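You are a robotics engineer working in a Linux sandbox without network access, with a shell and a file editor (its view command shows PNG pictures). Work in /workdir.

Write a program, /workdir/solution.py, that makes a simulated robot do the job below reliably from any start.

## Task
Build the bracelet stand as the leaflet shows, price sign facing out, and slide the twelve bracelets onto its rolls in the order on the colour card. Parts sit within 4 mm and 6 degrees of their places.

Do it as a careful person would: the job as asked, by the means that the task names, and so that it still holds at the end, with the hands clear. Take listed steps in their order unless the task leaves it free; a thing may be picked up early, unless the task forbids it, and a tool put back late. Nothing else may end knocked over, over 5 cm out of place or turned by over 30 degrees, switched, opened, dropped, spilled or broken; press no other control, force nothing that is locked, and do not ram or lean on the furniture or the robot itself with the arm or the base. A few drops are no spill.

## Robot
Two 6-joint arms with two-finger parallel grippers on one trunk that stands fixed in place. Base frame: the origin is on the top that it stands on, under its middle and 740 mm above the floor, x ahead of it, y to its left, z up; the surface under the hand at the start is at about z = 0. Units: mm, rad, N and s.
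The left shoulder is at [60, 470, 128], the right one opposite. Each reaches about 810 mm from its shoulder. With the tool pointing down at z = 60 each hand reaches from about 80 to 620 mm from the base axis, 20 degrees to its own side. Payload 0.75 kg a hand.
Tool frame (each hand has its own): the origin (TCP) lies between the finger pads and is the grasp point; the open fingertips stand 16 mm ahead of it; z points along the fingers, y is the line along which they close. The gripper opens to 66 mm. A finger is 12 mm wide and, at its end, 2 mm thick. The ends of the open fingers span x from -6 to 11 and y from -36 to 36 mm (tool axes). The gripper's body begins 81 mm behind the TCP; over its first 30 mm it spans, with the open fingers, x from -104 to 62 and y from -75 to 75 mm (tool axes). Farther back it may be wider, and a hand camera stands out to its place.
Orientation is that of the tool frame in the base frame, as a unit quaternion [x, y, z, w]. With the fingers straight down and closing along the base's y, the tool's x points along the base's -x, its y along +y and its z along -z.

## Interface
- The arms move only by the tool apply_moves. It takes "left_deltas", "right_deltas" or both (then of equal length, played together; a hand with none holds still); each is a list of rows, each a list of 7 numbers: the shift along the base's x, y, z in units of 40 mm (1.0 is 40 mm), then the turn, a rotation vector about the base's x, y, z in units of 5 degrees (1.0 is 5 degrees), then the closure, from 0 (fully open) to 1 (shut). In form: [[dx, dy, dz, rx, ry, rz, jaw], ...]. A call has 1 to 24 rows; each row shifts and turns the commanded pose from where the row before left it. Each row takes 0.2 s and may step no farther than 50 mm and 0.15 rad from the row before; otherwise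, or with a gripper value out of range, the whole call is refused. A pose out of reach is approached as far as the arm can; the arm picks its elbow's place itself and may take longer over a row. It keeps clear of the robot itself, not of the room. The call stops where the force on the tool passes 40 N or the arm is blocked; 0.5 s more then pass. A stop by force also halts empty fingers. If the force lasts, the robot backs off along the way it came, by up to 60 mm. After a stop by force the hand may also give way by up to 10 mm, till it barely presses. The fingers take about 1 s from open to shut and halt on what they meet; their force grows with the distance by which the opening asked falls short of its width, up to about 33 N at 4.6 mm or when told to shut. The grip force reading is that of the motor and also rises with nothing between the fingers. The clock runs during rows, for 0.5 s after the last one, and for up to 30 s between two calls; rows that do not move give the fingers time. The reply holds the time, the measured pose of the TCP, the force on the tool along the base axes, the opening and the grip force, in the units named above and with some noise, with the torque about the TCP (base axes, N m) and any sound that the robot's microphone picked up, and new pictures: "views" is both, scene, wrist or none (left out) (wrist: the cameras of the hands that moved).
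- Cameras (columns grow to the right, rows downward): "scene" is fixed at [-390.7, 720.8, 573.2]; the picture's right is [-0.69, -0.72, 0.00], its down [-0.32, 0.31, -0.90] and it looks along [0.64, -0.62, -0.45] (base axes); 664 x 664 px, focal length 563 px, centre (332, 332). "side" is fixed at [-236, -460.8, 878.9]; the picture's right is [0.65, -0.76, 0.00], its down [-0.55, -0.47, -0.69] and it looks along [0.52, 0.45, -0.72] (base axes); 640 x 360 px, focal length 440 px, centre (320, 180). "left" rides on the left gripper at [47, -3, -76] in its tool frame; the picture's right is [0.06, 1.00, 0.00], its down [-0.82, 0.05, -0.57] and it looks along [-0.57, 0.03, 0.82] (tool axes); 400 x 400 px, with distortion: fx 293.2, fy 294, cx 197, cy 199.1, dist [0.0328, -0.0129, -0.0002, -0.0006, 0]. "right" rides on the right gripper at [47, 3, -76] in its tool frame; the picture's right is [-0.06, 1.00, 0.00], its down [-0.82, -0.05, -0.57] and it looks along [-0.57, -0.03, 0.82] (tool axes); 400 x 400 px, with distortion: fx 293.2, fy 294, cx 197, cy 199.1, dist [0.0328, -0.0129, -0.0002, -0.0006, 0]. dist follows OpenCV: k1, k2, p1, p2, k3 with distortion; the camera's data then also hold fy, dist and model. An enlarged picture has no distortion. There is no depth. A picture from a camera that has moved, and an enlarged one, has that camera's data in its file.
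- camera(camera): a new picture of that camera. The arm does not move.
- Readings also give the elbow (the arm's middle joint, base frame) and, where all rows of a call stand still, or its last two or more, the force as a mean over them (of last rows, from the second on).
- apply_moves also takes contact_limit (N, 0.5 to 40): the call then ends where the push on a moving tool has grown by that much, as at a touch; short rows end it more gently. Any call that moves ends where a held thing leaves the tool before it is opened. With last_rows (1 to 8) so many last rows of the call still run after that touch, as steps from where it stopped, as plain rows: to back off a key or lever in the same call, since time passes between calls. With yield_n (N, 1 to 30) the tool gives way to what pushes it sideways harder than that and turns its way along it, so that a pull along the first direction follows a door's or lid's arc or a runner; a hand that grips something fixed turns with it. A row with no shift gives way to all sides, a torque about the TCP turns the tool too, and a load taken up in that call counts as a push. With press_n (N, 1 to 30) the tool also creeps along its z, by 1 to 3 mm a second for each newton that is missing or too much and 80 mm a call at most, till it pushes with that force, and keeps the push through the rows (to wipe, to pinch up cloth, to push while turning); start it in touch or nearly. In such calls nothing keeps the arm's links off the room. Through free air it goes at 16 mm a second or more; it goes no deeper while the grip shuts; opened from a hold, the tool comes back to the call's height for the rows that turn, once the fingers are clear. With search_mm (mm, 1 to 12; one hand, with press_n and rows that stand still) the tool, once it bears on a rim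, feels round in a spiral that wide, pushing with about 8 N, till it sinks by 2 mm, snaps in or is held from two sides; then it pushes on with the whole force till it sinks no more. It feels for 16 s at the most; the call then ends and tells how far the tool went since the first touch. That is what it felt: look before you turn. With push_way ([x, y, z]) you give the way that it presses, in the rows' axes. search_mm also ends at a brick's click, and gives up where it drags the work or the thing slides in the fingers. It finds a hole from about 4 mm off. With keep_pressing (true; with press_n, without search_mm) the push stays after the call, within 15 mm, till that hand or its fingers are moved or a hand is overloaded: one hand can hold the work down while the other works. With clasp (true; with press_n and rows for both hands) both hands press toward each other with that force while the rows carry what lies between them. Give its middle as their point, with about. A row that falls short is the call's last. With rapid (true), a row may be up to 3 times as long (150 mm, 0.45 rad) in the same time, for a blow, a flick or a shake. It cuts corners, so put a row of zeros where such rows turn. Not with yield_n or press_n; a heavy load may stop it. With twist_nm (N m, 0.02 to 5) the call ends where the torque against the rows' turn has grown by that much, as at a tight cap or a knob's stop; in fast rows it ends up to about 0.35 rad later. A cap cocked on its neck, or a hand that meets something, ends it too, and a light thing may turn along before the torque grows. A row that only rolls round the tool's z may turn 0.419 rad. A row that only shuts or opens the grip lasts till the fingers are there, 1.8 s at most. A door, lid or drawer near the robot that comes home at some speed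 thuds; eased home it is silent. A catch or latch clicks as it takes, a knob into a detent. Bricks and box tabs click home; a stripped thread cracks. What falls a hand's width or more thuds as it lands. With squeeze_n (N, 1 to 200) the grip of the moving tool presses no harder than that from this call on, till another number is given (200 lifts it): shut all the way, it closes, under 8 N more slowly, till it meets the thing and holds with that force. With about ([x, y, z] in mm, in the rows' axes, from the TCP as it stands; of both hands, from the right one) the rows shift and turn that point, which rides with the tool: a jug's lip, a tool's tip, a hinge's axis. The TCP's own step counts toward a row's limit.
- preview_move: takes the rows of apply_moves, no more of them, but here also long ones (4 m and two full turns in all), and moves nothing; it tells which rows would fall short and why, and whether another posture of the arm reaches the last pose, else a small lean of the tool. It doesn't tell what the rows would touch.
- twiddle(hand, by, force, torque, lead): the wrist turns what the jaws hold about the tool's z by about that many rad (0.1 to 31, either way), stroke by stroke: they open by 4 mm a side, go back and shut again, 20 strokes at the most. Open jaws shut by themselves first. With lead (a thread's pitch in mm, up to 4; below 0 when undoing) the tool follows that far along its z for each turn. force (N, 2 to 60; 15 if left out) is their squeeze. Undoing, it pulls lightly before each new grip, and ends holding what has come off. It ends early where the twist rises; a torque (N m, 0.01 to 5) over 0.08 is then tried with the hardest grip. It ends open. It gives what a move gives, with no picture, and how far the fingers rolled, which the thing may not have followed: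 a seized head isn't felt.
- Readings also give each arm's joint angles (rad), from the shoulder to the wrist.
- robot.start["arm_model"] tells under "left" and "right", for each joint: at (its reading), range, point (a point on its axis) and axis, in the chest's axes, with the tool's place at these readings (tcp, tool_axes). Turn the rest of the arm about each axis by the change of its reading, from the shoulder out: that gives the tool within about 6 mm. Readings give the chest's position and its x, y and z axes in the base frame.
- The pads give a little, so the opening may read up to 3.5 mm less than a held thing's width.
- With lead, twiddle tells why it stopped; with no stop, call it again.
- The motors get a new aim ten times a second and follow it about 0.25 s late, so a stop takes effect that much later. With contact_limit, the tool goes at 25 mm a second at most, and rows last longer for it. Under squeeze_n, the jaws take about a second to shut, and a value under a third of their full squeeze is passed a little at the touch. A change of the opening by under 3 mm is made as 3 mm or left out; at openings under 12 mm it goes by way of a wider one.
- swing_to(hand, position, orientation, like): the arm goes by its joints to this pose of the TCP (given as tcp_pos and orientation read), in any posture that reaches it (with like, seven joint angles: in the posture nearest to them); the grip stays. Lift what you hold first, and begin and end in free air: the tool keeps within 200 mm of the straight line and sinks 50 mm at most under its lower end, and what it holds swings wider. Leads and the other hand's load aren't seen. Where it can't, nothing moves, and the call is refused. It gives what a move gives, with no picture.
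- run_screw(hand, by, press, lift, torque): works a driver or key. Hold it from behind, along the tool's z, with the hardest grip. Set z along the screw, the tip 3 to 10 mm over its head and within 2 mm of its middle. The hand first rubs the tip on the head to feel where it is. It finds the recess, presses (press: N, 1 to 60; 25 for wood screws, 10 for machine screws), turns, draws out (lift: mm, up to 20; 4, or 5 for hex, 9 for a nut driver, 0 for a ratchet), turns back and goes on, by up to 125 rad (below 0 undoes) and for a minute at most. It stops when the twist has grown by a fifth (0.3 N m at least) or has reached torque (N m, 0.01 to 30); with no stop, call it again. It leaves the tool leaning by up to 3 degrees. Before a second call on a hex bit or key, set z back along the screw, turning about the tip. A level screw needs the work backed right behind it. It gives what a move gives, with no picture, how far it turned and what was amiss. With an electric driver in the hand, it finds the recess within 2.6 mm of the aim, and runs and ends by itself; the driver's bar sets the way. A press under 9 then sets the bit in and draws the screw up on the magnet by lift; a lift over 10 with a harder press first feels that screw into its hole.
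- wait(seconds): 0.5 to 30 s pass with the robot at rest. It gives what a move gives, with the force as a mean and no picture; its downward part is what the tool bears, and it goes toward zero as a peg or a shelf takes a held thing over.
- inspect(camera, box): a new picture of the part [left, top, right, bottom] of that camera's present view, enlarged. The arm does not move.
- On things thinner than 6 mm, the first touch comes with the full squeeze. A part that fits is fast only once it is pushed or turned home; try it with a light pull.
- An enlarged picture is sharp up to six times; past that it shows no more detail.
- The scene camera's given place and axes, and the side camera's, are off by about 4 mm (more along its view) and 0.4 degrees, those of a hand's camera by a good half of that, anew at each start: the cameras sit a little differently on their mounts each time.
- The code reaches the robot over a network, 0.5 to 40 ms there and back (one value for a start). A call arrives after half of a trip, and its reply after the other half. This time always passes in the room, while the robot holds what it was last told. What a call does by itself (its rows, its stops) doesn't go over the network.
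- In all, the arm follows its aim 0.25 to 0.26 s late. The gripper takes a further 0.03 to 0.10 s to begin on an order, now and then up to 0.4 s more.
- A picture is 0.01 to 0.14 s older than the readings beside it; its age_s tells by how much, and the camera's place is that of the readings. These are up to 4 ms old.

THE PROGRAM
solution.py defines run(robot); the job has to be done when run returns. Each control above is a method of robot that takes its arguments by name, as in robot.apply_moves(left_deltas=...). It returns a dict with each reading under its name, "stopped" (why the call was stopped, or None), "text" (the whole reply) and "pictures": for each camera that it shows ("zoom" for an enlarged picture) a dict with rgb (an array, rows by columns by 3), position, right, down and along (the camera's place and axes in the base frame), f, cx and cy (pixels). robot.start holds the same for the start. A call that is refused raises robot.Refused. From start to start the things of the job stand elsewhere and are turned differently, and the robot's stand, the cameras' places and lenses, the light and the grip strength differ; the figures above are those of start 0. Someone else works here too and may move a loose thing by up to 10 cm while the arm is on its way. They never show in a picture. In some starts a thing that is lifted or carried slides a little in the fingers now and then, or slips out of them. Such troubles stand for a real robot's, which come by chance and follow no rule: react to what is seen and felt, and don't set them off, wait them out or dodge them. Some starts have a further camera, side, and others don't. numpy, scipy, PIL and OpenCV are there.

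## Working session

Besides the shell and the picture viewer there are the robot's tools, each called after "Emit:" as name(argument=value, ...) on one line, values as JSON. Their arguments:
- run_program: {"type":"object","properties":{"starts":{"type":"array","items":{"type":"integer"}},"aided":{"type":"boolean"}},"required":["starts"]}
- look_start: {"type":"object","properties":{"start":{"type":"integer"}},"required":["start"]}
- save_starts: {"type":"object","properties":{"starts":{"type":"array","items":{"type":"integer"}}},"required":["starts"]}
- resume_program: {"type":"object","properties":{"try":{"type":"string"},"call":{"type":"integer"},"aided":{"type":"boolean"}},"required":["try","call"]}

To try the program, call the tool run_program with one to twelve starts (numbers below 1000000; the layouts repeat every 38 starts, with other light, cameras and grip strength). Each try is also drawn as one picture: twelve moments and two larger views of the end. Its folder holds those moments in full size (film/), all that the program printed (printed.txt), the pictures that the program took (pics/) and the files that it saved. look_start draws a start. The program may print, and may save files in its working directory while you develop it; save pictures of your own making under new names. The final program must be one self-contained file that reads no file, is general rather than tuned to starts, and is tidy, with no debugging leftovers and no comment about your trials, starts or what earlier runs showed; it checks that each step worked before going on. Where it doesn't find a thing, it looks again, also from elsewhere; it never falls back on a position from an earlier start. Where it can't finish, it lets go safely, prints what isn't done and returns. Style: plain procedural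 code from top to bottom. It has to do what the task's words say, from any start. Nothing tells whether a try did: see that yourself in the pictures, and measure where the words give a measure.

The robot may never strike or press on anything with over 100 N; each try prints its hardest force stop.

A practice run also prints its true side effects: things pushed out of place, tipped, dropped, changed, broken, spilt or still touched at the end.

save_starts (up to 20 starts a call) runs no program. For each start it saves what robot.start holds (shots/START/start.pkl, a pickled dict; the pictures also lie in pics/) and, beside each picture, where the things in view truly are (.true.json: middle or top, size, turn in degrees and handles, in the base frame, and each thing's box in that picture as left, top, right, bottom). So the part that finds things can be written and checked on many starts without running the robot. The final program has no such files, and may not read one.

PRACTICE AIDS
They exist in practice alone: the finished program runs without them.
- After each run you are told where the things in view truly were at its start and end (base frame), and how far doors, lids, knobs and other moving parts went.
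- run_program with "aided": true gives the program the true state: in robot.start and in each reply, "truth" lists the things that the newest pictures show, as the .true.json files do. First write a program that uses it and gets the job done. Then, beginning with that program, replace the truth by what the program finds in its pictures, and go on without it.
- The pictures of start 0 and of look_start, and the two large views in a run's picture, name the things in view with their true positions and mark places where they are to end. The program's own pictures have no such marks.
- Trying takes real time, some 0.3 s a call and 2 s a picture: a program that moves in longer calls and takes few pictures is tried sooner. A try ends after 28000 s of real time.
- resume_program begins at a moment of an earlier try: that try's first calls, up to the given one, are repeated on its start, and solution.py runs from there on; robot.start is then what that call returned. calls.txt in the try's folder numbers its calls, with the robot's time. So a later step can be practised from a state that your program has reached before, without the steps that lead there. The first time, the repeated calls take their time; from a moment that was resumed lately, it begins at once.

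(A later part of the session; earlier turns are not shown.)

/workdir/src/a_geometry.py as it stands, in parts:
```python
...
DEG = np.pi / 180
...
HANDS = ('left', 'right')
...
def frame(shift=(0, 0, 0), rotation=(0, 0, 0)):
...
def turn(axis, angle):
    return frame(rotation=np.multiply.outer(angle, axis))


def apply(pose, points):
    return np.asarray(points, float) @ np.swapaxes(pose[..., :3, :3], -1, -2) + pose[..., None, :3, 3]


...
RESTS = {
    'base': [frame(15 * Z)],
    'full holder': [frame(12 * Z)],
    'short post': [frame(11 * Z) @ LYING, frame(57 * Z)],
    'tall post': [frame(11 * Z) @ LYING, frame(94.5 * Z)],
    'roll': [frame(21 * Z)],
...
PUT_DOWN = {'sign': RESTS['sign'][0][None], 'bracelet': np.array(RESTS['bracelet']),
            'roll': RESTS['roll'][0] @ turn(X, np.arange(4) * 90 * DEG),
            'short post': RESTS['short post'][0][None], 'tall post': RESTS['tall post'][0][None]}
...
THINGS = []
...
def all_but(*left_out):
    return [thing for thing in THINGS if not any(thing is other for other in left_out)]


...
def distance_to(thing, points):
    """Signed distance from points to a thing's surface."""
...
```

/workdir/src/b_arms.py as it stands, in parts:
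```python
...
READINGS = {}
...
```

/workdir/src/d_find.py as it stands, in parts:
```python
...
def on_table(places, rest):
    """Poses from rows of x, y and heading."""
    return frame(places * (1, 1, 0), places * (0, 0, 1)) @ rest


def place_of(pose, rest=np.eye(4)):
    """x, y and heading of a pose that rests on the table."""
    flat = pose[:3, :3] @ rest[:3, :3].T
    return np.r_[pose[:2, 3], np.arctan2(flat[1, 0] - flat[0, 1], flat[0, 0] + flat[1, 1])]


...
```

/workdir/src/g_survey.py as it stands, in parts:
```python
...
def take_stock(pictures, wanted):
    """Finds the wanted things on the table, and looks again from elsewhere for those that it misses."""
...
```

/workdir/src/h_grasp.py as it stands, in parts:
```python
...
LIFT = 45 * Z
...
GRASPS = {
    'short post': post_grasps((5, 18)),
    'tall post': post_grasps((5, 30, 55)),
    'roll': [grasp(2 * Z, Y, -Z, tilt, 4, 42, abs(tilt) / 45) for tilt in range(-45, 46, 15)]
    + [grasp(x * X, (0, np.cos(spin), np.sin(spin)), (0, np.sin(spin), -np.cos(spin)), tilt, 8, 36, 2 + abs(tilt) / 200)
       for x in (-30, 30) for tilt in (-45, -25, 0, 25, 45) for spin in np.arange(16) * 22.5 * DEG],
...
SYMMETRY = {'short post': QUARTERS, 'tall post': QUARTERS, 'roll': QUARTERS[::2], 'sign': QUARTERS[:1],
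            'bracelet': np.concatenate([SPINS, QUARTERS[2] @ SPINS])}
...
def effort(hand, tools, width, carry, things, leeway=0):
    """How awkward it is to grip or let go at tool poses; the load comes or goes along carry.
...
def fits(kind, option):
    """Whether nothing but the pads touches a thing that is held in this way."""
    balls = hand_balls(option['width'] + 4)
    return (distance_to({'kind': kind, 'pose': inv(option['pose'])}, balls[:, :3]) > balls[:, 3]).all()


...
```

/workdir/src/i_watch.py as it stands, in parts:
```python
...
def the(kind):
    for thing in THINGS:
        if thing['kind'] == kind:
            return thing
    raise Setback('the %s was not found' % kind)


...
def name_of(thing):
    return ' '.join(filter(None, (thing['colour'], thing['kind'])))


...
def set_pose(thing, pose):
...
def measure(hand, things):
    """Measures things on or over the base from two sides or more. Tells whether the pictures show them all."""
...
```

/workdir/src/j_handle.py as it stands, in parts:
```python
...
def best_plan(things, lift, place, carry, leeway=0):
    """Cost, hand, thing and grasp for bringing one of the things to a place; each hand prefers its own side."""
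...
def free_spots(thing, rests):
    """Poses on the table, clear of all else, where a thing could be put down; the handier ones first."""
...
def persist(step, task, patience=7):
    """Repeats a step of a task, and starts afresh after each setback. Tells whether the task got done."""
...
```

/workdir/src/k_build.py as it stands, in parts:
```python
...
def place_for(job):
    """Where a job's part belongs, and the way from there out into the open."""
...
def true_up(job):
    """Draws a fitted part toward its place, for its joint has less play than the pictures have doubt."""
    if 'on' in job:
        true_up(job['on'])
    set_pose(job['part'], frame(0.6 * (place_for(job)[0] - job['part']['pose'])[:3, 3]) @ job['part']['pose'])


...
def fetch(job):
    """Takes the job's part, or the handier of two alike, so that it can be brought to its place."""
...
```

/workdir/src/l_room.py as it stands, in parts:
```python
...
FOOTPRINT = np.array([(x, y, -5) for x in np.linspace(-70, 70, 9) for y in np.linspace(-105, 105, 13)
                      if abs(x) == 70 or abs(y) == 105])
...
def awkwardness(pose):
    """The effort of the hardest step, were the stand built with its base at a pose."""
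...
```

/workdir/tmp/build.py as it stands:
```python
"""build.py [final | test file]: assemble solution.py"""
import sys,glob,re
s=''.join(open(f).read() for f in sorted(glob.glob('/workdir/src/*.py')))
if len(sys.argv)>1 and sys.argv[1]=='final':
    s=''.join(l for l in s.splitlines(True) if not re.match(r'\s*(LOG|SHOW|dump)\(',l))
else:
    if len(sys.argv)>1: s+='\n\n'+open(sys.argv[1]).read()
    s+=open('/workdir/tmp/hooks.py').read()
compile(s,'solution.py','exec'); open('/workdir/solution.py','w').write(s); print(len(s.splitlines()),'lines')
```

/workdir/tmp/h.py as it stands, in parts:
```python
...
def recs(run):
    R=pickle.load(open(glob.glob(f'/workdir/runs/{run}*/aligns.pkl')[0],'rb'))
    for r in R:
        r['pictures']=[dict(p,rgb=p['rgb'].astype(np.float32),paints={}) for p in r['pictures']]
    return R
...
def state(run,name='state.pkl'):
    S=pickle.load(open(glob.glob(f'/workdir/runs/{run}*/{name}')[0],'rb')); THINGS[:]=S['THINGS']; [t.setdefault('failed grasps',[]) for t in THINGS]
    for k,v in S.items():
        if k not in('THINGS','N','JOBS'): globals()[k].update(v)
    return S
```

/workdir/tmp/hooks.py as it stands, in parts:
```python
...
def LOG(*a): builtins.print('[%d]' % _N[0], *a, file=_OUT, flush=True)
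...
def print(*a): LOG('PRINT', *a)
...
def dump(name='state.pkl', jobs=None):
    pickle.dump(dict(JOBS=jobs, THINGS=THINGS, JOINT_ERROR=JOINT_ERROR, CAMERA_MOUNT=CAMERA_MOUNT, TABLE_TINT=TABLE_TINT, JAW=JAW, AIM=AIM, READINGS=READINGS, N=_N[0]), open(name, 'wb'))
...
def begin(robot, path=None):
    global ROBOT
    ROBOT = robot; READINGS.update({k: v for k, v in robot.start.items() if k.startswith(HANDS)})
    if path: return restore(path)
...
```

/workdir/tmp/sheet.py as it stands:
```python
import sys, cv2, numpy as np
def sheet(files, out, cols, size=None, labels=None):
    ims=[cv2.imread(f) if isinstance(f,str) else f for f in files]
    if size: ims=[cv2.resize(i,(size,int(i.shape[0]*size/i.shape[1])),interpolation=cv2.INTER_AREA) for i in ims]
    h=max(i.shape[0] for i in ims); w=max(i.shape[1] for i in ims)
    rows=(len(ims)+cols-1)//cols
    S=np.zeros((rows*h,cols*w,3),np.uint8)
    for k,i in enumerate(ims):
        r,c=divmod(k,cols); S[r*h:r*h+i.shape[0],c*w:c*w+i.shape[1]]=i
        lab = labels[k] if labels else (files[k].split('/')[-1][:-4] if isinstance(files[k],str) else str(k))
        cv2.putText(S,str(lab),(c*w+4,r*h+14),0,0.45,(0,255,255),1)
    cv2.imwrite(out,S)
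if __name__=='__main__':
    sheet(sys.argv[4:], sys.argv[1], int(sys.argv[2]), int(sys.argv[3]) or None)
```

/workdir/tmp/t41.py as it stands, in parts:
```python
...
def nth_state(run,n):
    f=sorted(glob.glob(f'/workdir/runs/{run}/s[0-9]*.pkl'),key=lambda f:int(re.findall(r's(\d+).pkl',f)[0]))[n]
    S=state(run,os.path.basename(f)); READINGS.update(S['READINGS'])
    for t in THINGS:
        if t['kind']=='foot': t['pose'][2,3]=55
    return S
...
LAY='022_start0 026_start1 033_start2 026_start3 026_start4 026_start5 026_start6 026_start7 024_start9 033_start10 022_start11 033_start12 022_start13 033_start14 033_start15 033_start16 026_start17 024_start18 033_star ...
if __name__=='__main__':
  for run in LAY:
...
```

```bash
cd /workdir/tmp; cat > t51.py <<'E'
from h import *
S=state('043_start249','s602.pkl'); READINGS.update(S['READINGS']); sg=the('sign'); job=S['JOBS'][-1]
R=[r for r in recs('043_start249') if r['N'] in (604,608,613)]
for r in R: print(r['N'],name_of(r['things'][0]),r['things'][0]['pose'].round(2)[:3].tolist())
sg['pose']=R[-1]['things'][0]['pose']
place,carry=place_for(job)
for hand in HANDS:
  for lee in (0,1):
    print(hand,lee,'place',[(o['width'],round(np.degrees(np.arctan2(-o['pose'][2,0],-o['pose'][2,2]))),round(float(c),1)) for o in GRASPS['sign'] if fits('sign',o) for c in [effort(hand,(place@o['pose'])[None],o['width'],carry,all_but(sg),lee)[0]] if c<np.inf])
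    print(hand,lee,'take',[(o['width'],round(np.degrees(np.arctan2(-o['pose'][2,0],-o['pose'][2,2]))),round(float(c),1)) for o in GRASPS['sign'] if fits('sign',o) for c in [effort(hand,(sg['pose']@o['pose'])[None],o['width'],carry,all_but(sg),lee)[0]] if c<np.inf])
home=sg['pose']; t0=time.time()
sp=free_spots(sg,PUT_DOWN['sign']); print(len(sp))
n=[0,0,0]
for k,spot in enumerate(sp[:400]):
    lee=.8*min(k//60,2)
    a=best_plan([sg],LIFT,spot,LIFT,lee)
    sg['pose']=spot; b=best_plan([sg],LIFT,place,carry,lee-1.5); sg['pose']=home
    n[0]+=a[3] is not None; n[1]+=b[3] is not None; n[2]+=a[3] is not None and b[3] is not None
    if k%60==59: print(k,n,spot[:2,3].round(),round(time.time()-t0))
E
python3 t51.py
```

```text
604 sign [[0.25, -0.97, -0.01, 582.31], [0.97, 0.25, 0.0, 69.12], [0.0, -0.01, 1.0, 21.96]]
608 sign [[-0.28, 0.96, -0.02, 581.3], [-0.96, -0.28, 0.01, 71.32], [0.0, 0.02, 1.0, 22.53]]
613 sign [[-0.28, 0.96, -0.02, 580.61], [-0.96, -0.28, 0.01, 71.48], [0.0, 0.03, 1.0, 22.75]]
left 0 place []
left 0 take [(60, 60, 2.0), (60, 50, 1.6), (60, 40, 0.8), (60, 30, 1.2), (60, -30, 1.7), (60, -40, 0.9), (60, -50, 1.9)]
left 1 place []
left 1 take [(60, 60, 2.0), (60, 50, 1.6), (60, 40, 0.8), (60, 30, 1.2), (60, -30, 1.7), (60, -40, 0.9), (60, -50, 1.9)]
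right 0 place [(60, 60, 0.9), (60, 50, 0.8), (60, 40, 0.7), (60, 30, 0.7), (60, 20, 0.6), (60, 10, 1.8), (60, -20, 2.2), (60, -30, 0.6), (60, -40, 0.6), (60, -50, 0.6)]
right 0 take []
right 1 place [(60, 60, 0.9), (60, 50, 0.8), (60, 40, 0.7), (60, 30, 0.7), (60, 20, 0.6), (60, 10, 1.8), (60, -20, 2.2), (60, -30, 0.6), (60, -40, 0.6), (60, -50, 0.6)]
right 1 take []
1236
59 [12, 5, 0] [441.  -5.] 7
119 [23, 11, 0] [476. 120.] 15
179 [41, 22, 5] [450. 143.] 23
239 [58, 40, 9] [393.  68.] 31
299 [79, 70, 18] [ 442. -169.] 40
359 [93, 97, 23] [164. 122.] 50
```

```bash
cd /workdir/tmp; cat > t52.py <<'E'
from h import *
S=state('043_start249','s602.pkl'); READINGS.update(S['READINGS']); sg=the('sign'); job=S['JOBS'][-1]
R=[r for r in recs('043_start249') if r['N'] in (604,608,613)]
for r in R:
  sg['pose']=r['res'][0]@r['things'][0]['pose']
  if r['N']==604: sg['pose']=sg['pose']@turn(Z,np.pi)
  place,carry=place_for(job)
  home=sg['pose']
  for rep in range(2):
    sp=free_spots(sg,PUT_DOWN['sign']); t0=time.time()
    for k,spot in enumerate(sp[:400]):
        lee=.8*min(k//60,2)
        a=best_plan([sg],LIFT,spot,LIFT,lee)
        if a[3] is None: continue
        sg['pose']=spot; b=best_plan([sg],LIFT,place,carry,lee-1.5); sg['pose']=home
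        if b[3] is not None: print(r['N'],k,a[:2],a[3]['width'],a[3]['dislike'],b[:2],(place_of(spot)*(1,1,1/DEG)).round(),round(time.time()-t0)); break
    else: print(r['N'],'none')
E
python3 t52.py
```

```text
604 none
604 none
608 193 (np.float64(13.607851017267297), 'right') 16 1.3 (np.float64(6.464100856311585), 'right') [ 434. -109. -104.] 17
608 162 (np.float64(13.56526724655402), 'right') 16 1.3 (np.float64(6.693535326263939), 'right') [ 468. -100.  -85.] 14
613 none
613 none
```

```bash
cd /workdir/tmp; cat > t53.py <<'E'
from t41 import *
runs=sorted(os.path.basename(d) for d in glob.glob('/workdir/runs/04[01]*'))
rng=np.random.default_rng(1); allv=[]
for run in runs:
    nth_state(run,1); b=the('base'); P=b['pose']; out=[]
    while len(out)<8:
        a=rng.uniform(0,7); Q=frame(rng.uniform(50,100)*np.array([np.cos(a),np.sin(a),0]))@P@turn(Z,rng.normal(0,.1))
        if min(distance_to(t,apply(Q,FOOTPRINT)).min() for t in all_but(b) if t['kind'] not in ('short post',))<0 and rng.random()<.98: continue
        out.append(round(float(awkwardness(Q)),1))
    allv+=out; print(run,(place_of(P)*(1,1,1/DEG)).round(),round(awkwardness(P),1),out,flush=True)
allv=np.array(allv); print([(t,(allv>t).mean()) for t in (3.2,5,8,19)])
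E
timeout 560 python3 t53.py
```

```text
040_start190 [343. 143. 109.] 1.2 [2.8, 20.0, 20.0, 20.0, 20.0, 20.0, 2.5, 2.3]
040_start191 [393.  32. -89.] 1.6 [2.7, 2.7, 3.0, 1.5, 1.8, 2.3, 2.5, 1.4]
040_start192 [350. -11. 146.] 3.5 [3.1, 20.0, 20.0, 4.6, 20.0, 5.2, 1.8, 20.0]
040_start193 [396. 101. -90.] 1.5 [2.5, 1.0, 1.4, 2.2, 1.9, 1.8, 2.5, 2.5]
040_start196 [400.  -1. -90.] 2.7 [1.5, 3.8, 1.5, 3.7, 1.0, 20.0, 4.9, 1.5]
040_start198 [373. -26. -85.] 1.7 [1.1, 2.7, 1.1, 1.2, 1.1, 2.7, 1.0, 1.0]
040_start199 [345.  56. -89.] 1.1 [2.4, 1.5, 0.9, 1.9, 1.4, 1.0, 2.4, 1.3]
040_start200 [333.  53. -96.] 1.2 [1.0, 1.9, 2.3, 1.0, 1.5, 20.0, 20.0, 2.6]
041_start201 [ 338.  -22. -122.] 1.0 [1.5, 2.6, 1.2, 20.0, 2.6, 2.6, 2.0, 1.1]
041_start202 [426.  15. -93.] 3.0 [20.0, 1.5, 1.5, 20.0, 4.5, 1.0, 1.5, 1.5]
041_start203 [399. 103. -90.] 1.5 [2.4, 3.6, 0.9, 0.9, 0.9, 1.7, 1.5, 2.4]
041_start204 [393.   4. -90.] 2.3 [1.5, 1.2, 1.1, 3.3, 2.7, 2.7, 2.7, 2.7]
041_start205 [397.  -3. -91.] 2.4 [2.9, 3.5, 3.6, 2.7, 2.9, 3.9, 3.4, 20.0]
041_start206 [395.  -1. -90.] 2.5 [2.7, 1.5, 3.6, 2.7, 2.7, 2.7, 1.4, 1.5]
041_start209 [400.  -1. -90.] 2.7 [2.7, 2.7, 1.0, 3.4, 3.5, 2.0, 1.5, 2.7]
041_start210 [376.  -5. -86.] 1.7 [2.5, 1.1, 1.0, 2.4, 1.0, 2.7, 1.5, 1.4]
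[(3.2, np.float64(0.2421875)), (5, np.float64(0.1328125)), (8, np.float64(0.125)), (19, np.float64(0.125))]
```

```bash
cd /workdir/tmp; cat > t54.py <<'E'
from t41 import *
import builtins
rng=np.random.default_rng(1)
def take(hand,thing,option,lift):
    thing.update(hand=hand,width=option['width'],grip=inv(option['pose'])); builtins.print('   take',hand,option['width'],round(option['dislike'],1))
def put_down(thing,spot):
    thing.update(hand=None,pose=frame(rng.normal(0,2,3)*(1,1,0))@spot@turn(spot[2,:3],rng.normal(0,.02))); builtins.print('   put',spot[:2,3].round(),spot[:3,:3].round(1).tolist())
def locate(*a): pass
def sim(job):
    for job['round'] in range(10):
        try: fetch(job)
        except Setback as e: print(e); job['part']['hand']=None
        if job['part']['hand']: return job['round']
if __name__=='__main__':
  for rep in range(3):
    S=nth_state('043_start248',10); jobs=S['JOBS']; job=jobs[9]; print(job['kind'],'part' in job)
    set_pose(the('base'),on_table(np.array([455+2*rep,-22,-84*DEG]),RESTS['base'][0]))
    place,carry=place_for(job)
    for hand in HANDS:
        print(hand,[(o['width'],round(float(o['dislike']),1),round(float(c),1)) for o in GRASPS['roll'] if fits('roll',o) for c in [effort(hand,place@SYMMETRY['roll']@o['pose'],o['width'],carry,[t for t in THINGS if t['kind']!='roll' or t['fitted']]).min()] if c<np.inf])
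    print('rounds',sim(job))
E
timeout 560 python3 t54.py
```

```text
roll False
left [(36, 2.2, 0.6), (36, 2.2, 2.6), (36, 2.1, 0.5), (36, 2.1, 1.2), (36, 2.0, 1.8), (36, 2.1, 2.3), (36, 2.2, 2.7), (36, 2.2, 0.6)]
right [(36, 2.2, 1.7), (36, 2.2, 0.8), (36, 2.1, 2.9), (36, 2.1, 1.2), (36, 2.1, 2.5), (36, 2.0, 0.6), (36, 2.0, 1.7), (36, 2.1, 0.9), (36, 2.0, 1.8), (36, 2.0, 1.3), (36, 2.1, 2.4), (36, 2.1, 1.4), (36, 2.2, 0.7), (36, 2.2, 1.6), (36, 2.2, 2.8)]Traceback (most recent call last):
  File "/workdir/src/f_motion.py", line 11, in call
    reply = getattr(ROBOT, control)(**arguments)
                    ^^^^^
NameError: name 'ROBOT' is not defined

During handling of the above exception, another exception occurred:

Traceback (most recent call last):
  File "/workdir/tmp/t54.py", line 21, in <module>
    print('rounds',sim(job))
                   ~~~^^^^^
  File "/workdir/tmp/t54.py", line 11, in sim
    try: fetch(job)
         ~~~~~^^^^^
  File "/workdir/src/k_build.py", line 221, in fetch
    locate(thing, hand)
    ~~~~~~^^^^^^^^^^^^^
  File "/workdir/src/i_watch.py", line 224, in locate
    view_things(hand, [(points_in(thing), thing)], (230, 290), (40, 55) if thing['kind'] in MARKS else (55, 70, 82), pictures)
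    ~~~~~~~~~~~^^^^^^^^^^^^^^^^^^^^^^^^^^^^^^^^^^^^^^^^^^^^^^^^^^^^^^^^^^^^^^^^^^^^^^^^^^^^^^^^^^^^^^^^^^^^^^^^^^^^^^^^^^^^^^^
  File "/workdir/src/i_watch.py", line 166, in view_things
    return follow(hand, path)
  File "/workdir/src/f_motion.py", line 131, in follow
    if not play({hand: path}):
           ~~~~^^^^^^^^^^^^^^
  File "/workdir/src/f_motion.py", line 113, in play
    reply = call('apply_moves', **{name: part[first:first + 24] for name, part in rows.items()}, **options)
  File "/workdir/src/f_motion.py", line 12, in call
    except ROBOT.Refused as refusal:
           ^^^^^
NameError: name 'ROBOT' is not defined
```

```bash
cd /workdir/tmp; sed -i 's/^def sim(job):/import h; h.take,h.put_down,h.locate=take,put_down,locate\ndef sim(job):/' t54.py; timeout 560 python3 t54.py | grep -v "^left\|^right"
```

```text
roll False
Moving the roll to a handier spot.
   take right 42 0.0
   put [ 213. -120.] [[0.5, -0.9, 0.0], [0.9, 0.5, 0.0], [0.0, 0.0, 1.0]]
   take right 36 2.1
rounds 1
roll False
Moving the roll to a handier spot.
   take right 42 0.0
   put [197. -75.] [[0.9, 0.5, 0.0], [-0.5, 0.9, 0.0], [0.0, 0.0, 1.0]]
   take right 36 2.2
rounds 1
roll False
Moving the roll to a handier spot.
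   take right 42 0.0
   put [ 442. -233.] [[-0.3, -0.9, 0.0], [0.9, -0.3, 0.0], [0.0, 0.0, 1.0]]
   take right 36 2.2
rounds 1
```

```bash
cd /workdir; awk '$2>1080 && $2<1720' runs/042_start248/calls.txt | sed -n '1p;$p'; python3 - <<'E'
import cv2,glob,os,numpy as np
T={int(l.split()[0]):float(l.split()[1]) for l in open('runs/042_start248/calls.txt') if l.split()[0].isdigit()}
fs=[f for f in sorted(glob.glob('runs/042_start248/pics/*.png'),key=lambda f:int(os.path.basename(f).split('_')[0])) if 1000<T.get(int(os.path.basename(f).split('_')[0]),0)<1720]
t=[]
for f in fs:
    im=cv2.resize(cv2.imread(f),(190,190),interpolation=cv2.INTER_AREA); cv2.putText(im,os.path.basename(f)[:-4],(3,14),0,.5,(0,0,255),2); t.append(im)
while len(t)%8: t.append(t[0]*0)
print(len(fs)); cv2.imwrite('tmp/o.png',np.vstack([np.hstack(t[i:i+8]) for i in range(0,len(t),8)]))
E
```

```text
458 1082.9 s apply_moves
686 1717.5 s inspect
37
```

View /workdir/tmp/o.png

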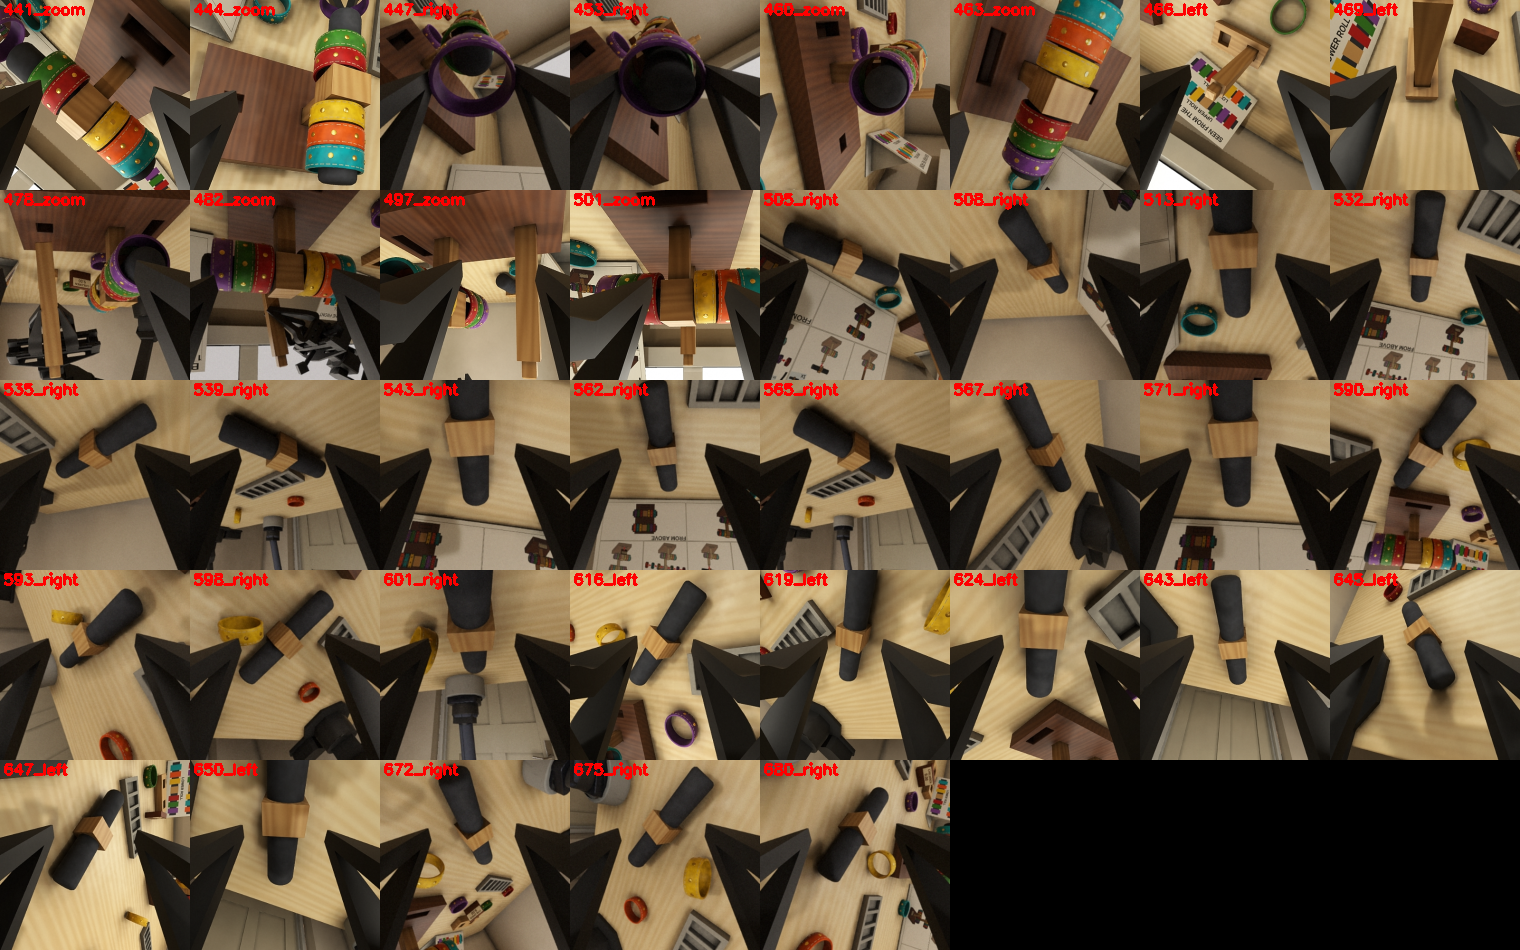

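```bash
cd /workdir; sed -n 499,506p runs/042_start248/calls.txt; ls runs/043_start248/s[0-9]*.pkl | sort -V | sed -n 11p; cat > tmp/x50.py <<'E'
def run(robot):
    jobs = begin(robot, STATE)
    _N[0] = 0
    set_pose(the('base'), on_table(np.array([455, -22, -84 * DEG]), RESTS['base'][0]))
    loose = [t for t in THINGS if t['kind'] in PUT_DOWN and not t['fitted']]
    THINGS[:] = all_but(*loose)
    take_stock([], [(t['kind'], t['colour']) for t in loose])
    LOG(measure('left', [jobs[8]['part']]))
    true_up(jobs[8])
    dump('s%d.pkl' % _N[0], jobs)
    global best_plan
    plain = best_plan
    def best_plan(things, lift, place, carry, leeway=0):
        r = plain(things, lift, place, carry, leeway)
        if r[3] is not None or sys._getframe(1).f_code.co_name == 'fetch':
            LOG('   plan', sys._getframe(1).f_code.co_name, leeway, r[:2], r[3] and (r[3]['width'], r[3]['dislike']), things[0]['pose'][:3].round(2).tolist())
        if sys._getframe(1).f_code.co_name == 'fetch': dump('p%d.pkl' % _N[0], jobs)
        return r
    LOG(persist(advance, jobs[9]))
E
S=$(ls $PWD/runs/043_start248/s[0-9]*.pkl | sort -V | sed -n 11p); sed -i "s#STATE#'$S'#" tmp/x50.py; python3 tmp/build.py tmp/x50.py
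```

```text
499 1185.2 s apply_moves
500 1186.3 s apply_moves
501 1187.4 s apply_moves
502 1188.5 s apply_moves
503 1189.7 s apply_moves
504 1190.8 s apply_moves
505 1192.3 s apply_moves
506 1194.2 s apply_moves
runs/043_start248/s407.pkl
2158 lines
```

Emit:
resume_program(try="042_start248", call=503)

```text
start 248: the program ran to its end; ended at 2420 s after 430 calls; force stops 4, the hardest at 56 N; side effects: none; picture: runs/044_start248/film.png
truly, at the start (base frame, mm): weighted stand base middle [378.0, 1.0, 15.0], turned -86.0 degrees; short oak post middle [499.0, 241.0, 57.0], turned -89.0 degrees; velvet roll middle [395.0, -250.0, 21.0], turned -90.0 degrees; studded bracelet middle [515.0, 139.0, 10.0], turned -7.0 degrees; studded bracelet middle [193.0, 291.0, 10.0], turned 175.0 degrees; studded bracelet middle [178.0, 146.0, 10.0], turned -165.0 degrees; studded bracelet middle [251.0, -460.0, 10.0], turned -176.0 degrees; studded bracelet middle [473.0, -127.0, 10.0], turned 53.0 degrees; studded bracelet middle [365.0, -394.0, 10.0], turned -173.0 degrees; tall oak post middle [498.0, 305.0, 95.0], turned -89.0 degrees; velvet roll middle [482.0, -331.0, 21.0], turned -75.0 degrees; studded bracelet middle [324.0, 411.0, 10.0], turned -62.0 degrees; studded bracelet middle [383.0, 126.0, 10.0], turned 1.0 degrees; studded bracelet middle [415.0, 335.0, 10.0], turned -173.0 degrees; studded bracelet middle [348.0, -120.0, 10.0], turned 76.0 degrees; studded bracelet middle [509.0, -195.0, 10.0], turned -52.0 degrees
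truly, at the end (base frame, mm): weighted stand base middle [455.0, -22.0, 15.0], turned -84.0 degrees; short oak post middle [420.0, -26.0, 61.0], turned -173.0 degrees; velvet roll middle [420.0, -26.0, 116.0], turned -82.0 degrees; studded bracelet middle [411.0, 42.0, 109.0], turned 95.0 degrees; studded bracelet middle [414.0, 23.0, 109.0], turned 95.0 degrees; studded bracelet middle [416.0, 1.0, 109.0], turned 98.0 degrees; studded bracelet middle [424.0, -55.0, 109.0], turned -83.0 degrees; studded bracelet middle [427.0, -75.0, 109.0], turned -82.0 degrees; studded bracelet middle [430.0, -97.0, 109.0], turned -83.0 degrees; tall oak post middle [520.0, -15.0, 99.0], turned -83.0 degrees; velvet roll middle [520.0, -15.0, 191.0], turned -83.0 degrees; studded bracelet middle [324.0, 411.0, 10.0], turned -62.0 degrees; studded bracelet middle [383.0, 126.0, 10.0], turned 1.0 degrees; studded bracelet middle [415.0, 335.0, 10.0], turned -173.0 degrees; studded bracelet middle [260.0, 16.0, 10.0], turned -173.0 degrees; studded bracelet middle [509.0, -195.0, 10.0], turned -52.0 degrees
```

```bash
cd /workdir; grep -n "inspect\|camera" runs/042_start248/calls.txt | awk -F: '$1>470 && $1<530' | cut -d: -f2 | tr '\n' ';'; echo; grep "PRINT\|plan\|stopped\|True\|False\|off by\|slid\|gripped" runs/044_start248/out.txt | cut -c1-230 | head -90
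```

```text
479 1115.4 s camera;482 1122.4 s camera;486 1134.5 s camera;489 1171.1 s camera;508 1196.2 s camera;511 1203.4 s camera;513 1207.5 s camera;516 1245.5 s camera;
[33] True
[33]    plan fetch 0 (np.float64(10.661070675583382), 'right') (36, 2.125) [[0.99, -0.14, 0.0, 372.92], [0.14, 0.99, 0.0, -384.37], [0.0, 0.0, 1.0, 21.0]]
[38]    plan fetch 0 (np.float64(102.41711839041913), 'right') None [[0.99, -0.14, 0.0, 372.94], [0.14, 0.99, -0.0, -386.57], [-0.0, 0.01, 1.0, 19.03]]
[38] PRINT Moving the roll to a handier spot.
[38]    plan shift 0.0 (np.float64(4.2927101527817255), 'right') (42, 0.0) [[0.99, -0.14, 0.0, 372.94], [0.14, 0.99, -0.0, -386.57], [-0.0, 0.01, 1.0, 19.03]]
[38]    plan shift 0.0 (np.float64(4.674945973206538), 'right') (42, 0.0) [[0.99, -0.14, 0.0, 372.94], [0.14, 0.99, -0.0, -386.57], [-0.0, 0.01, 1.0, 19.03]]
[38]    plan shift 0.0 (np.float64(4.34850030653573), 'right') (42, 0.0) [[0.99, -0.14, 0.0, 372.94], [0.14, 0.99, -0.0, -386.57], [-0.0, 0.01, 1.0, 19.03]]
[38]    plan shift 0.0 (np.float64(4.287514897773935), 'right') (42, 0.0) [[0.99, -0.14, 0.0, 372.94], [0.14, 0.99, -0.0, -386.57], [-0.0, 0.01, 1.0, 19.03]]
[38]    plan shift 0.0 (np.float64(4.286497269035435), 'right') (42, 0.0) [[0.99, -0.14, 0.0, 372.94], [0.14, 0.99, -0.0, -386.57], [-0.0, 0.01, 1.0, 19.03]]
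[38]    plan shift 0.0 (np.float64(4.326778213431323), 'right') (42, 0.0) [[0.99, -0.14, 0.0, 372.94], [0.14, 0.99, -0.0, -386.57], [-0.0, 0.01, 1.0, 19.03]]
[38]    plan shift 0.0 (np.float64(4.292997044554864), 'right') (42, 0.0) [[0.99, -0.14, 0.0, 372.94], [0.14, 0.99, -0.0, -386.57], [-0.0, 0.01, 1.0, 19.03]]
[38]    plan shift 0.0 (np.float64(6.225544158041659), 'right') (36, 2.0) [[0.99, -0.14, 0.0, 372.94], [0.14, 0.99, -0.0, -386.57], [-0.0, 0.01, 1.0, 19.03]]
[38]    plan shift 0.0 (np.float64(4.354133239467682), 'right') (42, 0.0) [[0.99, -0.14, 0.0, 372.94], [0.14, 0.99, -0.0, -386.57], [-0.0, 0.01, 1.0, 19.03]]
[38]    plan shift 0.0 (np.float64(4.815926749688911), 'right') (42, 0.0) [[0.99, -0.14, 0.0, 372.94], [0.14, 0.99, -0.0, -386.57], [-0.0, 0.01, 1.0, 19.03]]
[38]    plan shift 0.0 (np.float64(5.077249261829636), 'right') (42, 0.3333333333333333) [[0.99, -0.14, 0.0, 372.94], [0.14, 0.99, -0.0, -386.57], [-0.0, 0.01, 1.0, 19.03]]
[38]    plan shift 0.0 (np.float64(4.852886662058359), 'right') (42, 0.0) [[0.99, -0.14, 0.0, 372.94], [0.14, 0.99, -0.0, -386.57], [-0.0, 0.01, 1.0, 19.03]]
[38]    plan shift 0.0 (np.float64(6.134466366021283), 'right') (36, 2.0) [[0.99, -0.14, 0.0, 372.94], [0.14, 0.99, -0.0, -386.57], [-0.0, 0.01, 1.0, 19.03]]
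[38]    plan shift 0.0 (np.float64(8.23917661942485), 'right') (36, 2.125) [[0.99, -0.14, 0.0, 372.94], [0.14, 0.99, -0.0, -386.57], [-0.0, 0.01, 1.0, 19.03]]
[38]    plan shift 0.0 (np.float64(7.385448816584159), 'right') (36, 2.125) [[0.99, -0.14, 0.0, 372.94], [0.14, 0.99, -0.0, -386.57], [-0.0, 0.01, 1.0, 19.03]]
[38]    plan shift 0.0 (np.float64(4.464378723597062), 'right') (42, 0.0) [[0.99, -0.14, 0.0, 372.94], [0.14, 0.99, -0.0, -386.57], [-0.0, 0.01, 1.0, 19.03]]
[38]    plan shift 0.0 (np.float64(5.11247223394371), 'right') (42, 0.0) [[0.99, -0.14, 0.0, 372.94], [0.14, 0.99, -0.0, -386.57], [-0.0, 0.01, 1.0, 19.03]]
[38]    plan shift 0.0 (np.float64(5.239957289623478), 'right') (42, 0.3333333333333333) [[0.99, -0.14, 0.0, 372.94], [0.14, 0.99, -0.0, -386.57], [-0.0, 0.01, 1.0, 19.03]]
[38]    plan shift 0.0 (np.float64(6.6612565020002945), 'right') (42, 0.3333333333333333) [[0.99, -0.14, 0.0, 372.94], [0.14, 0.99, -0.0, -386.57], [-0.0, 0.01, 1.0, 19.03]]
[38]    plan shift 0.0 (np.float64(4.283855690865241), 'right') (42, 0.0) [[0.99, -0.14, 0.0, 372.94], [0.14, 0.99, -0.0, -386.57], [-0.0, 0.01, 1.0, 19.03]]
[38]    plan shift 0.8 (np.float64(4.347744677420722), 'right') (42, 0.0) [[0.99, -0.14, 0.0, 372.94], [0.14, 0.99, -0.0, -386.57], [-0.0, 0.01, 1.0, 19.03]]
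[38]    plan shift 0.8 (np.float64(5.7837485698631), 'right') (42, 0.0) [[0.99, -0.14, 0.0, 372.94], [0.14, 0.99, -0.0, -386.57], [-0.0, 0.01, 1.0, 19.03]]
[38]    plan shift 0.8 (np.float64(4.351862890123301), 'right') (42, 0.0) [[0.99, -0.14, 0.0, 372.94], [0.14, 0.99, -0.0, -386.57], [-0.0, 0.01, 1.0, 19.03]]
[38]    plan shift 0.8 (np.float64(4.305230599789471), 'right') (42, 0.0) [[0.99, -0.14, 0.0, 372.94], [0.14, 0.99, -0.0, -386.57], [-0.0, 0.01, 1.0, 19.03]]
[38]    plan shift 0.8 (np.float64(6.901401409282288), 'right') (42, 0.6666666666666666) [[0.99, -0.14, 0.0, 372.94], [0.14, 0.99, -0.0, -386.57], [-0.0, 0.01, 1.0, 19.03]]
[38]    plan shift 0.8 (np.float64(4.268414019975444), 'right') (42, 0.0) [[0.99, -0.14, 0.0, 372.94], [0.14, 0.99, -0.0, -386.57], [-0.0, 0.01, 1.0, 19.03]]
[38]    plan shift 0.8 (np.float64(4.356222865891833), 'right') (42, 0.0) [[0.99, -0.14, 0.0, 372.94], [0.14, 0.99, -0.0, -386.57], [-0.0, 0.01, 1.0, 19.03]]
[38]    plan shift 0.8 (np.float64(4.433371889190235), 'right') (42, 0.0) [[0.99, -0.14, 0.0, 372.94], [0.14, 0.99, -0.0, -386.57], [-0.0, 0.01, 1.0, 19.03]]
[38]    plan shift 0.8 (np.float64(9.915168201919), 'right') (36, 2.0) [[0.99, -0.14, 0.0, 372.94], [0.14, 0.99, -0.0, -386.57], [-0.0, 0.01, 1.0, 19.03]]
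[38]    plan shift 0.8 (np.float64(4.246921906435748), 'right') (42, 0.0) [[0.99, -0.14, 0.0, 372.94], [0.14, 0.99, -0.0, -386.57], [-0.0, 0.01, 1.0, 19.03]]
[38]    plan shift 0.8 (np.float64(5.7069683467363745), 'right') (42, 0.3333333333333333) [[0.99, -0.14, 0.0, 372.94], [0.14, 0.99, -0.0, -386.57], [-0.0, 0.01, 1.0, 19.03]]
[38]    plan shift 0.8 (np.float64(10.03660095519811), 'right') (36, 2.0) [[0.99, -0.14, 0.0, 372.94], [0.14, 0.99, -0.0, -386.57], [-0.0, 0.01, 1.0, 19.03]]
[38]    plan shift 0.8 (np.float64(5.904987262780505), 'right') (42, 0.3333333333333333) [[0.99, -0.14, 0.0, 372.94], [0.14, 0.99, -0.0, -386.57], [-0.0, 0.01, 1.0, 19.03]]
[38]    plan shift 0.8 (np.float64(4.347579792433152), 'right') (42, 0.0) [[0.99, -0.14, 0.0, 372.94], [0.14, 0.99, -0.0, -386.57], [-0.0, 0.01, 1.0, 19.03]]
[38]    plan shift 0.8 (np.float64(6.102278826679717), 'right') (42, 0.6666666666666666) [[0.99, -0.14, 0.0, 372.94], [0.14, 0.99, -0.0, -386.57], [-0.0, 0.01, 1.0, 19.03]]
[38]    plan shift 0.8 (np.float64(7.740873347689858), 'right') (36, 2.0) [[0.99, -0.14, 0.0, 372.94], [0.14, 0.99, -0.0, -386.57], [-0.0, 0.01, 1.0, 19.03]]
[38]    plan shift 0.8 (np.float64(4.220013415847563), 'right') (42, 0.0) [[0.99, -0.14, 0.0, 372.94], [0.14, 0.99, -0.0, -386.57], [-0.0, 0.01, 1.0, 19.03]]
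[38]    plan shift 0.8 (np.float64(6.439970021020542), 'right') (42, 0.0) [[0.99, -0.14, 0.0, 372.94], [0.14, 0.99, -0.0, -386.57], [-0.0, 0.01, 1.0, 19.03]]
[38]    plan shift 1.6 (np.float64(4.273678675582338), 'right') (42, 0.0) [[0.99, -0.14, 0.0, 372.94], [0.14, 0.99, -0.0, -386.57], [-0.0, 0.01, 1.0, 19.03]]
[38]    plan <lambda> 0.10000000000000009 (np.float64(10.862933474267306), 'right') (36, 2.225) [[-0.59, 0.81, 0.0, 364.02], [-0.81, -0.59, 0.0, -363.51], [0.0, 0.0, 1.0, 21.0]]
[46]    gripped 41.5 28.6
[59]    off by 417.6 mm 42.3 deg
[59]    plan fetch 0 (np.float64(10.862933474267376), 'right') (36, 2.225) [[0.59, -0.81, 0.0, 364.02], [0.81, 0.59, 0.0, -363.51], [0.0, 0.0, 1.0, 21.0]]
[68]    plan fetch 0 (np.float64(102.37850092979772), 'right') None [[0.6, -0.8, -0.0, 361.87], [0.8, 0.6, -0.01, -363.77], [0.01, 0.01, 1.0, 19.69]]
[68] PRINT Moving the roll to a handier spot.
[68]    plan shift 0.0 (np.float64(9.885633320085146), 'right') (36, 2.225) [[0.6, -0.8, -0.0, 361.87], [0.8, 0.6, -0.01, -363.77], [0.01, 0.01, 1.0, 19.69]]
[68]    plan shift 0.0 (np.float64(4.329921270700957), 'right') (42, 0.0) [[0.6, -0.8, -0.0, 361.87], [0.8, 0.6, -0.01, -363.77], [0.01, 0.01, 1.0, 19.69]]
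[68]    plan shift 0.0 (np.float64(4.2710917642852495), 'right') (42, 0.0) [[0.6, -0.8, -0.0, 361.87], [0.8, 0.6, -0.01, -363.77], [0.01, 0.01, 1.0, 19.69]]
[68]    plan shift 0.0 (np.float64(4.333586797863273), 'right') (42, 0.0) [[0.6, -0.8, -0.0, 361.87], [0.8, 0.6, -0.01, -363.77], [0.01, 0.01, 1.0, 19.69]]
[68]    plan shift 0.0 (np.float64(4.219918313609988), 'right') (42, 0.0) [[0.6, -0.8, -0.0, 361.87], [0.8, 0.6, -0.01, -363.77], [0.01, 0.01, 1.0, 19.69]]
[68]    plan shift 0.0 (np.float64(5.209103004388445), 'right') (42, 0.3333333333333333) [[0.6, -0.8, -0.0, 361.87], [0.8, 0.6, -0.01, -363.77], [0.01, 0.01, 1.0, 19.69]]
[68]    plan shift 0.0 (np.float64(4.264894128082526), 'right') (42, 0.0) [[0.6, -0.8, -0.0, 361.87], [0.8, 0.6, -0.01, -363.77], [0.01, 0.01, 1.0, 19.69]]
[68]    plan shift 0.0 (np.float64(4.351463370063053), 'right') (42, 0.0) [[0.6, -0.8, -0.0, 361.87], [0.8, 0.6, -0.01, -363.77], [0.01, 0.01, 1.0, 19.69]]
[68]    plan shift 0.0 (np.float64(4.340746432724681), 'right') (42, 0.0) [[0.6, -0.8, -0.0, 361.87], [0.8, 0.6, -0.01, -363.77], [0.01, 0.01, 1.0, 19.69]]
[68]    plan shift 0.0 (np.float64(4.236768427504523), 'right') (42, 0.0) [[0.6, -0.8, -0.0, 361.87], [0.8, 0.6, -0.01, -363.77], [0.01, 0.01, 1.0, 19.69]]
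[68]    plan shift 0.0 (np.float64(4.276369688013661), 'right') (42, 0.0) [[0.6, -0.8, -0.0, 361.87], [0.8, 0.6, -0.01, -363.77], [0.01, 0.01, 1.0, 19.69]]
[68]    plan shift 0.0 (np.float64(4.298628948877099), 'right') (42, 0.0) [[0.6, -0.8, -0.0, 361.87], [0.8, 0.6, -0.01, -363.77], [0.01, 0.01, 1.0, 19.69]]
[68]    plan shift 0.0 (np.float64(6.695411996109953), 'right') (42, 0.0) [[0.6, -0.8, -0.0, 361.87], [0.8, 0.6, -0.01, -363.77], [0.01, 0.01, 1.0, 19.69]]
[68]    plan shift 0.0 (np.float64(4.27434191064395), 'right') (42, 0.0) [[0.6, -0.8, -0.0, 361.87], [0.8, 0.6, -0.01, -363.77], [0.01, 0.01, 1.0, 19.69]]
[68]    plan shift 0.0 (np.float64(4.268596369503689), 'right') (42, 0.0) [[0.6, -0.8, -0.0, 361.87], [0.8, 0.6, -0.01, -363.77], [0.01, 0.01, 1.0, 19.69]]
[68]    plan shift 0.0 (np.float64(5.562581642889112), 'right') (42, 0.6666666666666666) [[0.6, -0.8, -0.0, 361.87], [0.8, 0.6, -0.01, -363.77], [0.01, 0.01, 1.0, 19.69]]
[68]    plan shift 0.0 (np.float64(5.913594657236596), 'right') (42, 0.0) [[0.6, -0.8, -0.0, 361.87], [0.8, 0.6, -0.01, -363.77], [0.01, 0.01, 1.0, 19.69]]
[68]    plan shift 0.0 (np.float64(7.7380816526918), 'right') (36, 2.0) [[0.6, -0.8, -0.0, 361.87], [0.8, 0.6, -0.01, -363.77], [0.01, 0.01, 1.0, 19.69]]
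[68]    plan shift 0.0 (np.float64(4.313138500144921), 'right') (42, 0.0) [[0.6, -0.8, -0.0, 361.87], [0.8, 0.6, -0.01, -363.77], [0.01, 0.01, 1.0, 19.69]]
[68]    plan shift 0.8 (np.float64(4.750644162879686), 'right') (42, 0.0) [[0.6, -0.8, -0.0, 361.87], [0.8, 0.6, -0.01, -363.77], [0.01, 0.01, 1.0, 19.69]]
[68]    plan shift 0.8 (np.float64(4.24900447015989), 'right') (42, 0.0) [[0.6, -0.8, -0.0, 361.87], [0.8, 0.6, -0.01, -363.77], [0.01, 0.01, 1.0, 19.69]]
[68]    plan shift 0.8 (np.float64(5.8646247812336005), 'right') (42, 0.3333333333333333) [[0.6, -0.8, -0.0, 361.87], [0.8, 0.6, -0.01, -363.77], [0.01, 0.01, 1.0, 19.69]]
[68]    plan shift 0.8 (np.float64(4.530777213782543), 'right') (42, 0.0) [[0.6, -0.8, -0.0, 361.87], [0.8, 0.6, -0.01, -363.77], [0.01, 0.01, 1.0, 19.69]]
[68]    plan shift 0.8 (np.float64(4.226211185168855), 'right') (42, 0.0) [[0.6, -0.8, -0.0, 361.87], [0.8, 0.6, -0.01, -363.77], [0.01, 0.01, 1.0, 19.69]]
[68]    plan shift 0.8 (np.float64(4.889078217764701), 'right') (42, 0.3333333333333333) [[0.6, -0.8, -0.0, 361.87], [0.8, 0.6, -0.01, -363.77], [0.01, 0.01, 1.0, 19.69]]
[68]    plan shift 0.8 (np.float64(4.817932395681104), 'right') (42, 0.0) [[0.6, -0.8, -0.0, 361.87], [0.8, 0.6, -0.01, -363.77], [0.01, 0.01, 1.0, 19.69]]
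[68]    plan shift 0.8 (np.float64(5.6030910881614115), 'right') (42, 0.3333333333333333) [[0.6, -0.8, -0.0, 361.87], [0.8, 0.6, -0.01, -363.77], [0.01, 0.01, 1.0, 19.69]]
[68]    plan shift 0.8 (np.float64(5.037304234589856), 'right') (42, 0.3333333333333333) [[0.6, -0.8, -0.0, 361.87], [0.8, 0.6, -0.01, -363.77], [0.01, 0.01, 1.0, 19.69]]
[68]    plan shift 0.8 (np.float64(11.637637876800717), 'right') (36, 2.0) [[0.6, -0.8, -0.0, 361.87], [0.8, 0.6, -0.01, -363.77], [0.01, 0.01, 1.0, 19.69]]
[68]    plan shift 0.8 (np.float64(5.600131910094234), 'right') (42, 0.3333333333333333) [[0.6, -0.8, -0.0, 361.87], [0.8, 0.6, -0.01, -363.77], [0.01, 0.01, 1.0, 19.69]]
[68]    plan shift 1.6 (np.float64(6.756892921711122), 'right') (42, 0.6666666666666666) [[0.6, -0.8, -0.0, 361.87], [0.8, 0.6, -0.01, -363.77], [0.01, 0.01, 1.0, 19.69]]
[68]    plan <lambda> 0.10000000000000009 (np.float64(10.627971709286136), 'left') (36, 2.225) [[0.32, -0.95, 0.0, 153.47], [0.95, 0.32, 0.0, 158.96], [0.0, 0.0, 1.0, 21.0]]
[75]    gripped 41.5 28.2
[88]    off by 440.1 mm 24.4 deg
[88]    plan fetch 0 (np.float64(10.627971709286136), 'left') (36, 2.225) [[0.32, -0.95, 0.0, 153.47], [0.95, 0.32, 0.0, 158.96], [0.0, 0.0, 1.0, 21.0]]
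[95]    plan fetch 0 (np.float64(102.4218665467661), 'left') None [[0.31, -0.95, -0.0, 154.51], [0.95, 0.31, -0.0, 159.24], [0.0, 0.0, 1.0, 20.36]]
[95] PRINT Moving the roll to a handier spot.
[95]    plan shift 0.0 (np.float64(5.913199895840208), 'left') (42, 0.3333333333333333) [[0.31, -0.95, -0.0, 154.51], [0.95, 0.31, -0.0, 159.24], [0.0, 0.0, 1.0, 20.36]]
[95]    plan shift 0.0 (np.float64(7.3998840418587415), 'left') (42, 0.6666666666666666) [[0.31, -0.95, -0.0, 154.51], [0.95, 0.31, -0.0, 159.24], [0.0, 0.0, 1.0, 20.36]]
[95]    plan shift 0.0 (np.float64(4.2374887115202196), 'left') (42, 0.0) [[0.31, -0.95, -0.0, 154.51], [0.95, 0.31, -0.0, 159.24], [0.0, 0.0, 1.0, 20.36]]
[95]    plan shift 0.0 (np.float64(4.2683054236000775), 'left') (42, 0.0) [[0.31, -0.95, -0.0, 154.51], [0.95, 0.31, -0.0, 159.24], [0.0, 0.0, 1.0, 20.36]]
```

```bash
cd /workdir; grep "PRINT\|stopped\|True\|False\|slid\|gripped\|TEXT" runs/044_start248/out.txt | cut -c1-200 | head -60
```

```text
[33] True
[38] PRINT Moving the roll to a handier spot.
[46]    gripped 41.5 28.6
[68] PRINT Moving the roll to a handier spot.
[75]    gripped 41.5 28.2
[95] PRINT Moving the roll to a handier spot.
[103]    gripped 41.5 28.8
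[123] PRINT Moving the roll to a handier spot.
[132]    gripped 41.5 29.0
[155] PRINT Moving the roll to a handier spot.
[163]    gripped 41.5 28.6
[167] stopped: stopped in row 3 (left hand): the force on the tool passed its limit at 43 N (the readings are from after the stop); the commanded pose is now the measured one
[167] PRINT Trying again: the left hand was stopped
[170] PRINT Moving the roll to a handier spot.
[173] stopped: stopped in row 3 (left hand): the force on the tool passed its limit at 50 N (the readings are from after the stop); the commanded pose is now the measured one
[173] PRINT Trying again: the left hand was stopped
[176] PRINT Moving the roll to a handier spot.
[179] stopped: stopped in row 3 (left hand): the force on the tool passed its limit at 56 N (the readings are from after the stop); the commanded pose is now the measured one
[179] PRINT Trying again: the left hand was stopped
[182] PRINT Moving the roll to a handier spot.
[185] stopped: stopped in row 3 (left hand): the force on the tool passed its limit at 48 N (the readings are from after the stop); the commanded pose is now the measured one
[185] PRINT Trying again: the left hand was stopped
[188] PRINT Moving the roll to a handier spot.
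[189] stopped: stopped in row 7 (left hand): the held thing left the tool; the commanded pose is now the measured one
[189] PRINT Trying again: the left arm was stopped on its way
[190] PRINT The roll has slipped out.
[191] PRINT Looking for the roll
[204] PRINT Moving the roll to a handier spot.
[211]    gripped 41.3 28.5
[231] PRINT Moving the roll to a handier spot.
[237]    gripped 41.5 28.4
[257] PRINT Moving the roll to a handier spot.
[264]    gripped 41.5 28.7
[281] PRINT Moving the roll to a handier spot.
[290]    gripped 41.5 29.3
[310] PRINT Moving the roll to a handier spot.
[317]    gripped 41.3 28.9
[337] PRINT Moving the roll to a handier spot.
[344]    gripped 41.5 29.1
[362] PRINT Moving the roll to a handier spot.
[369]    gripped 41.3 29.4
[403]    gripped 35.0 28.9
[430] True
```

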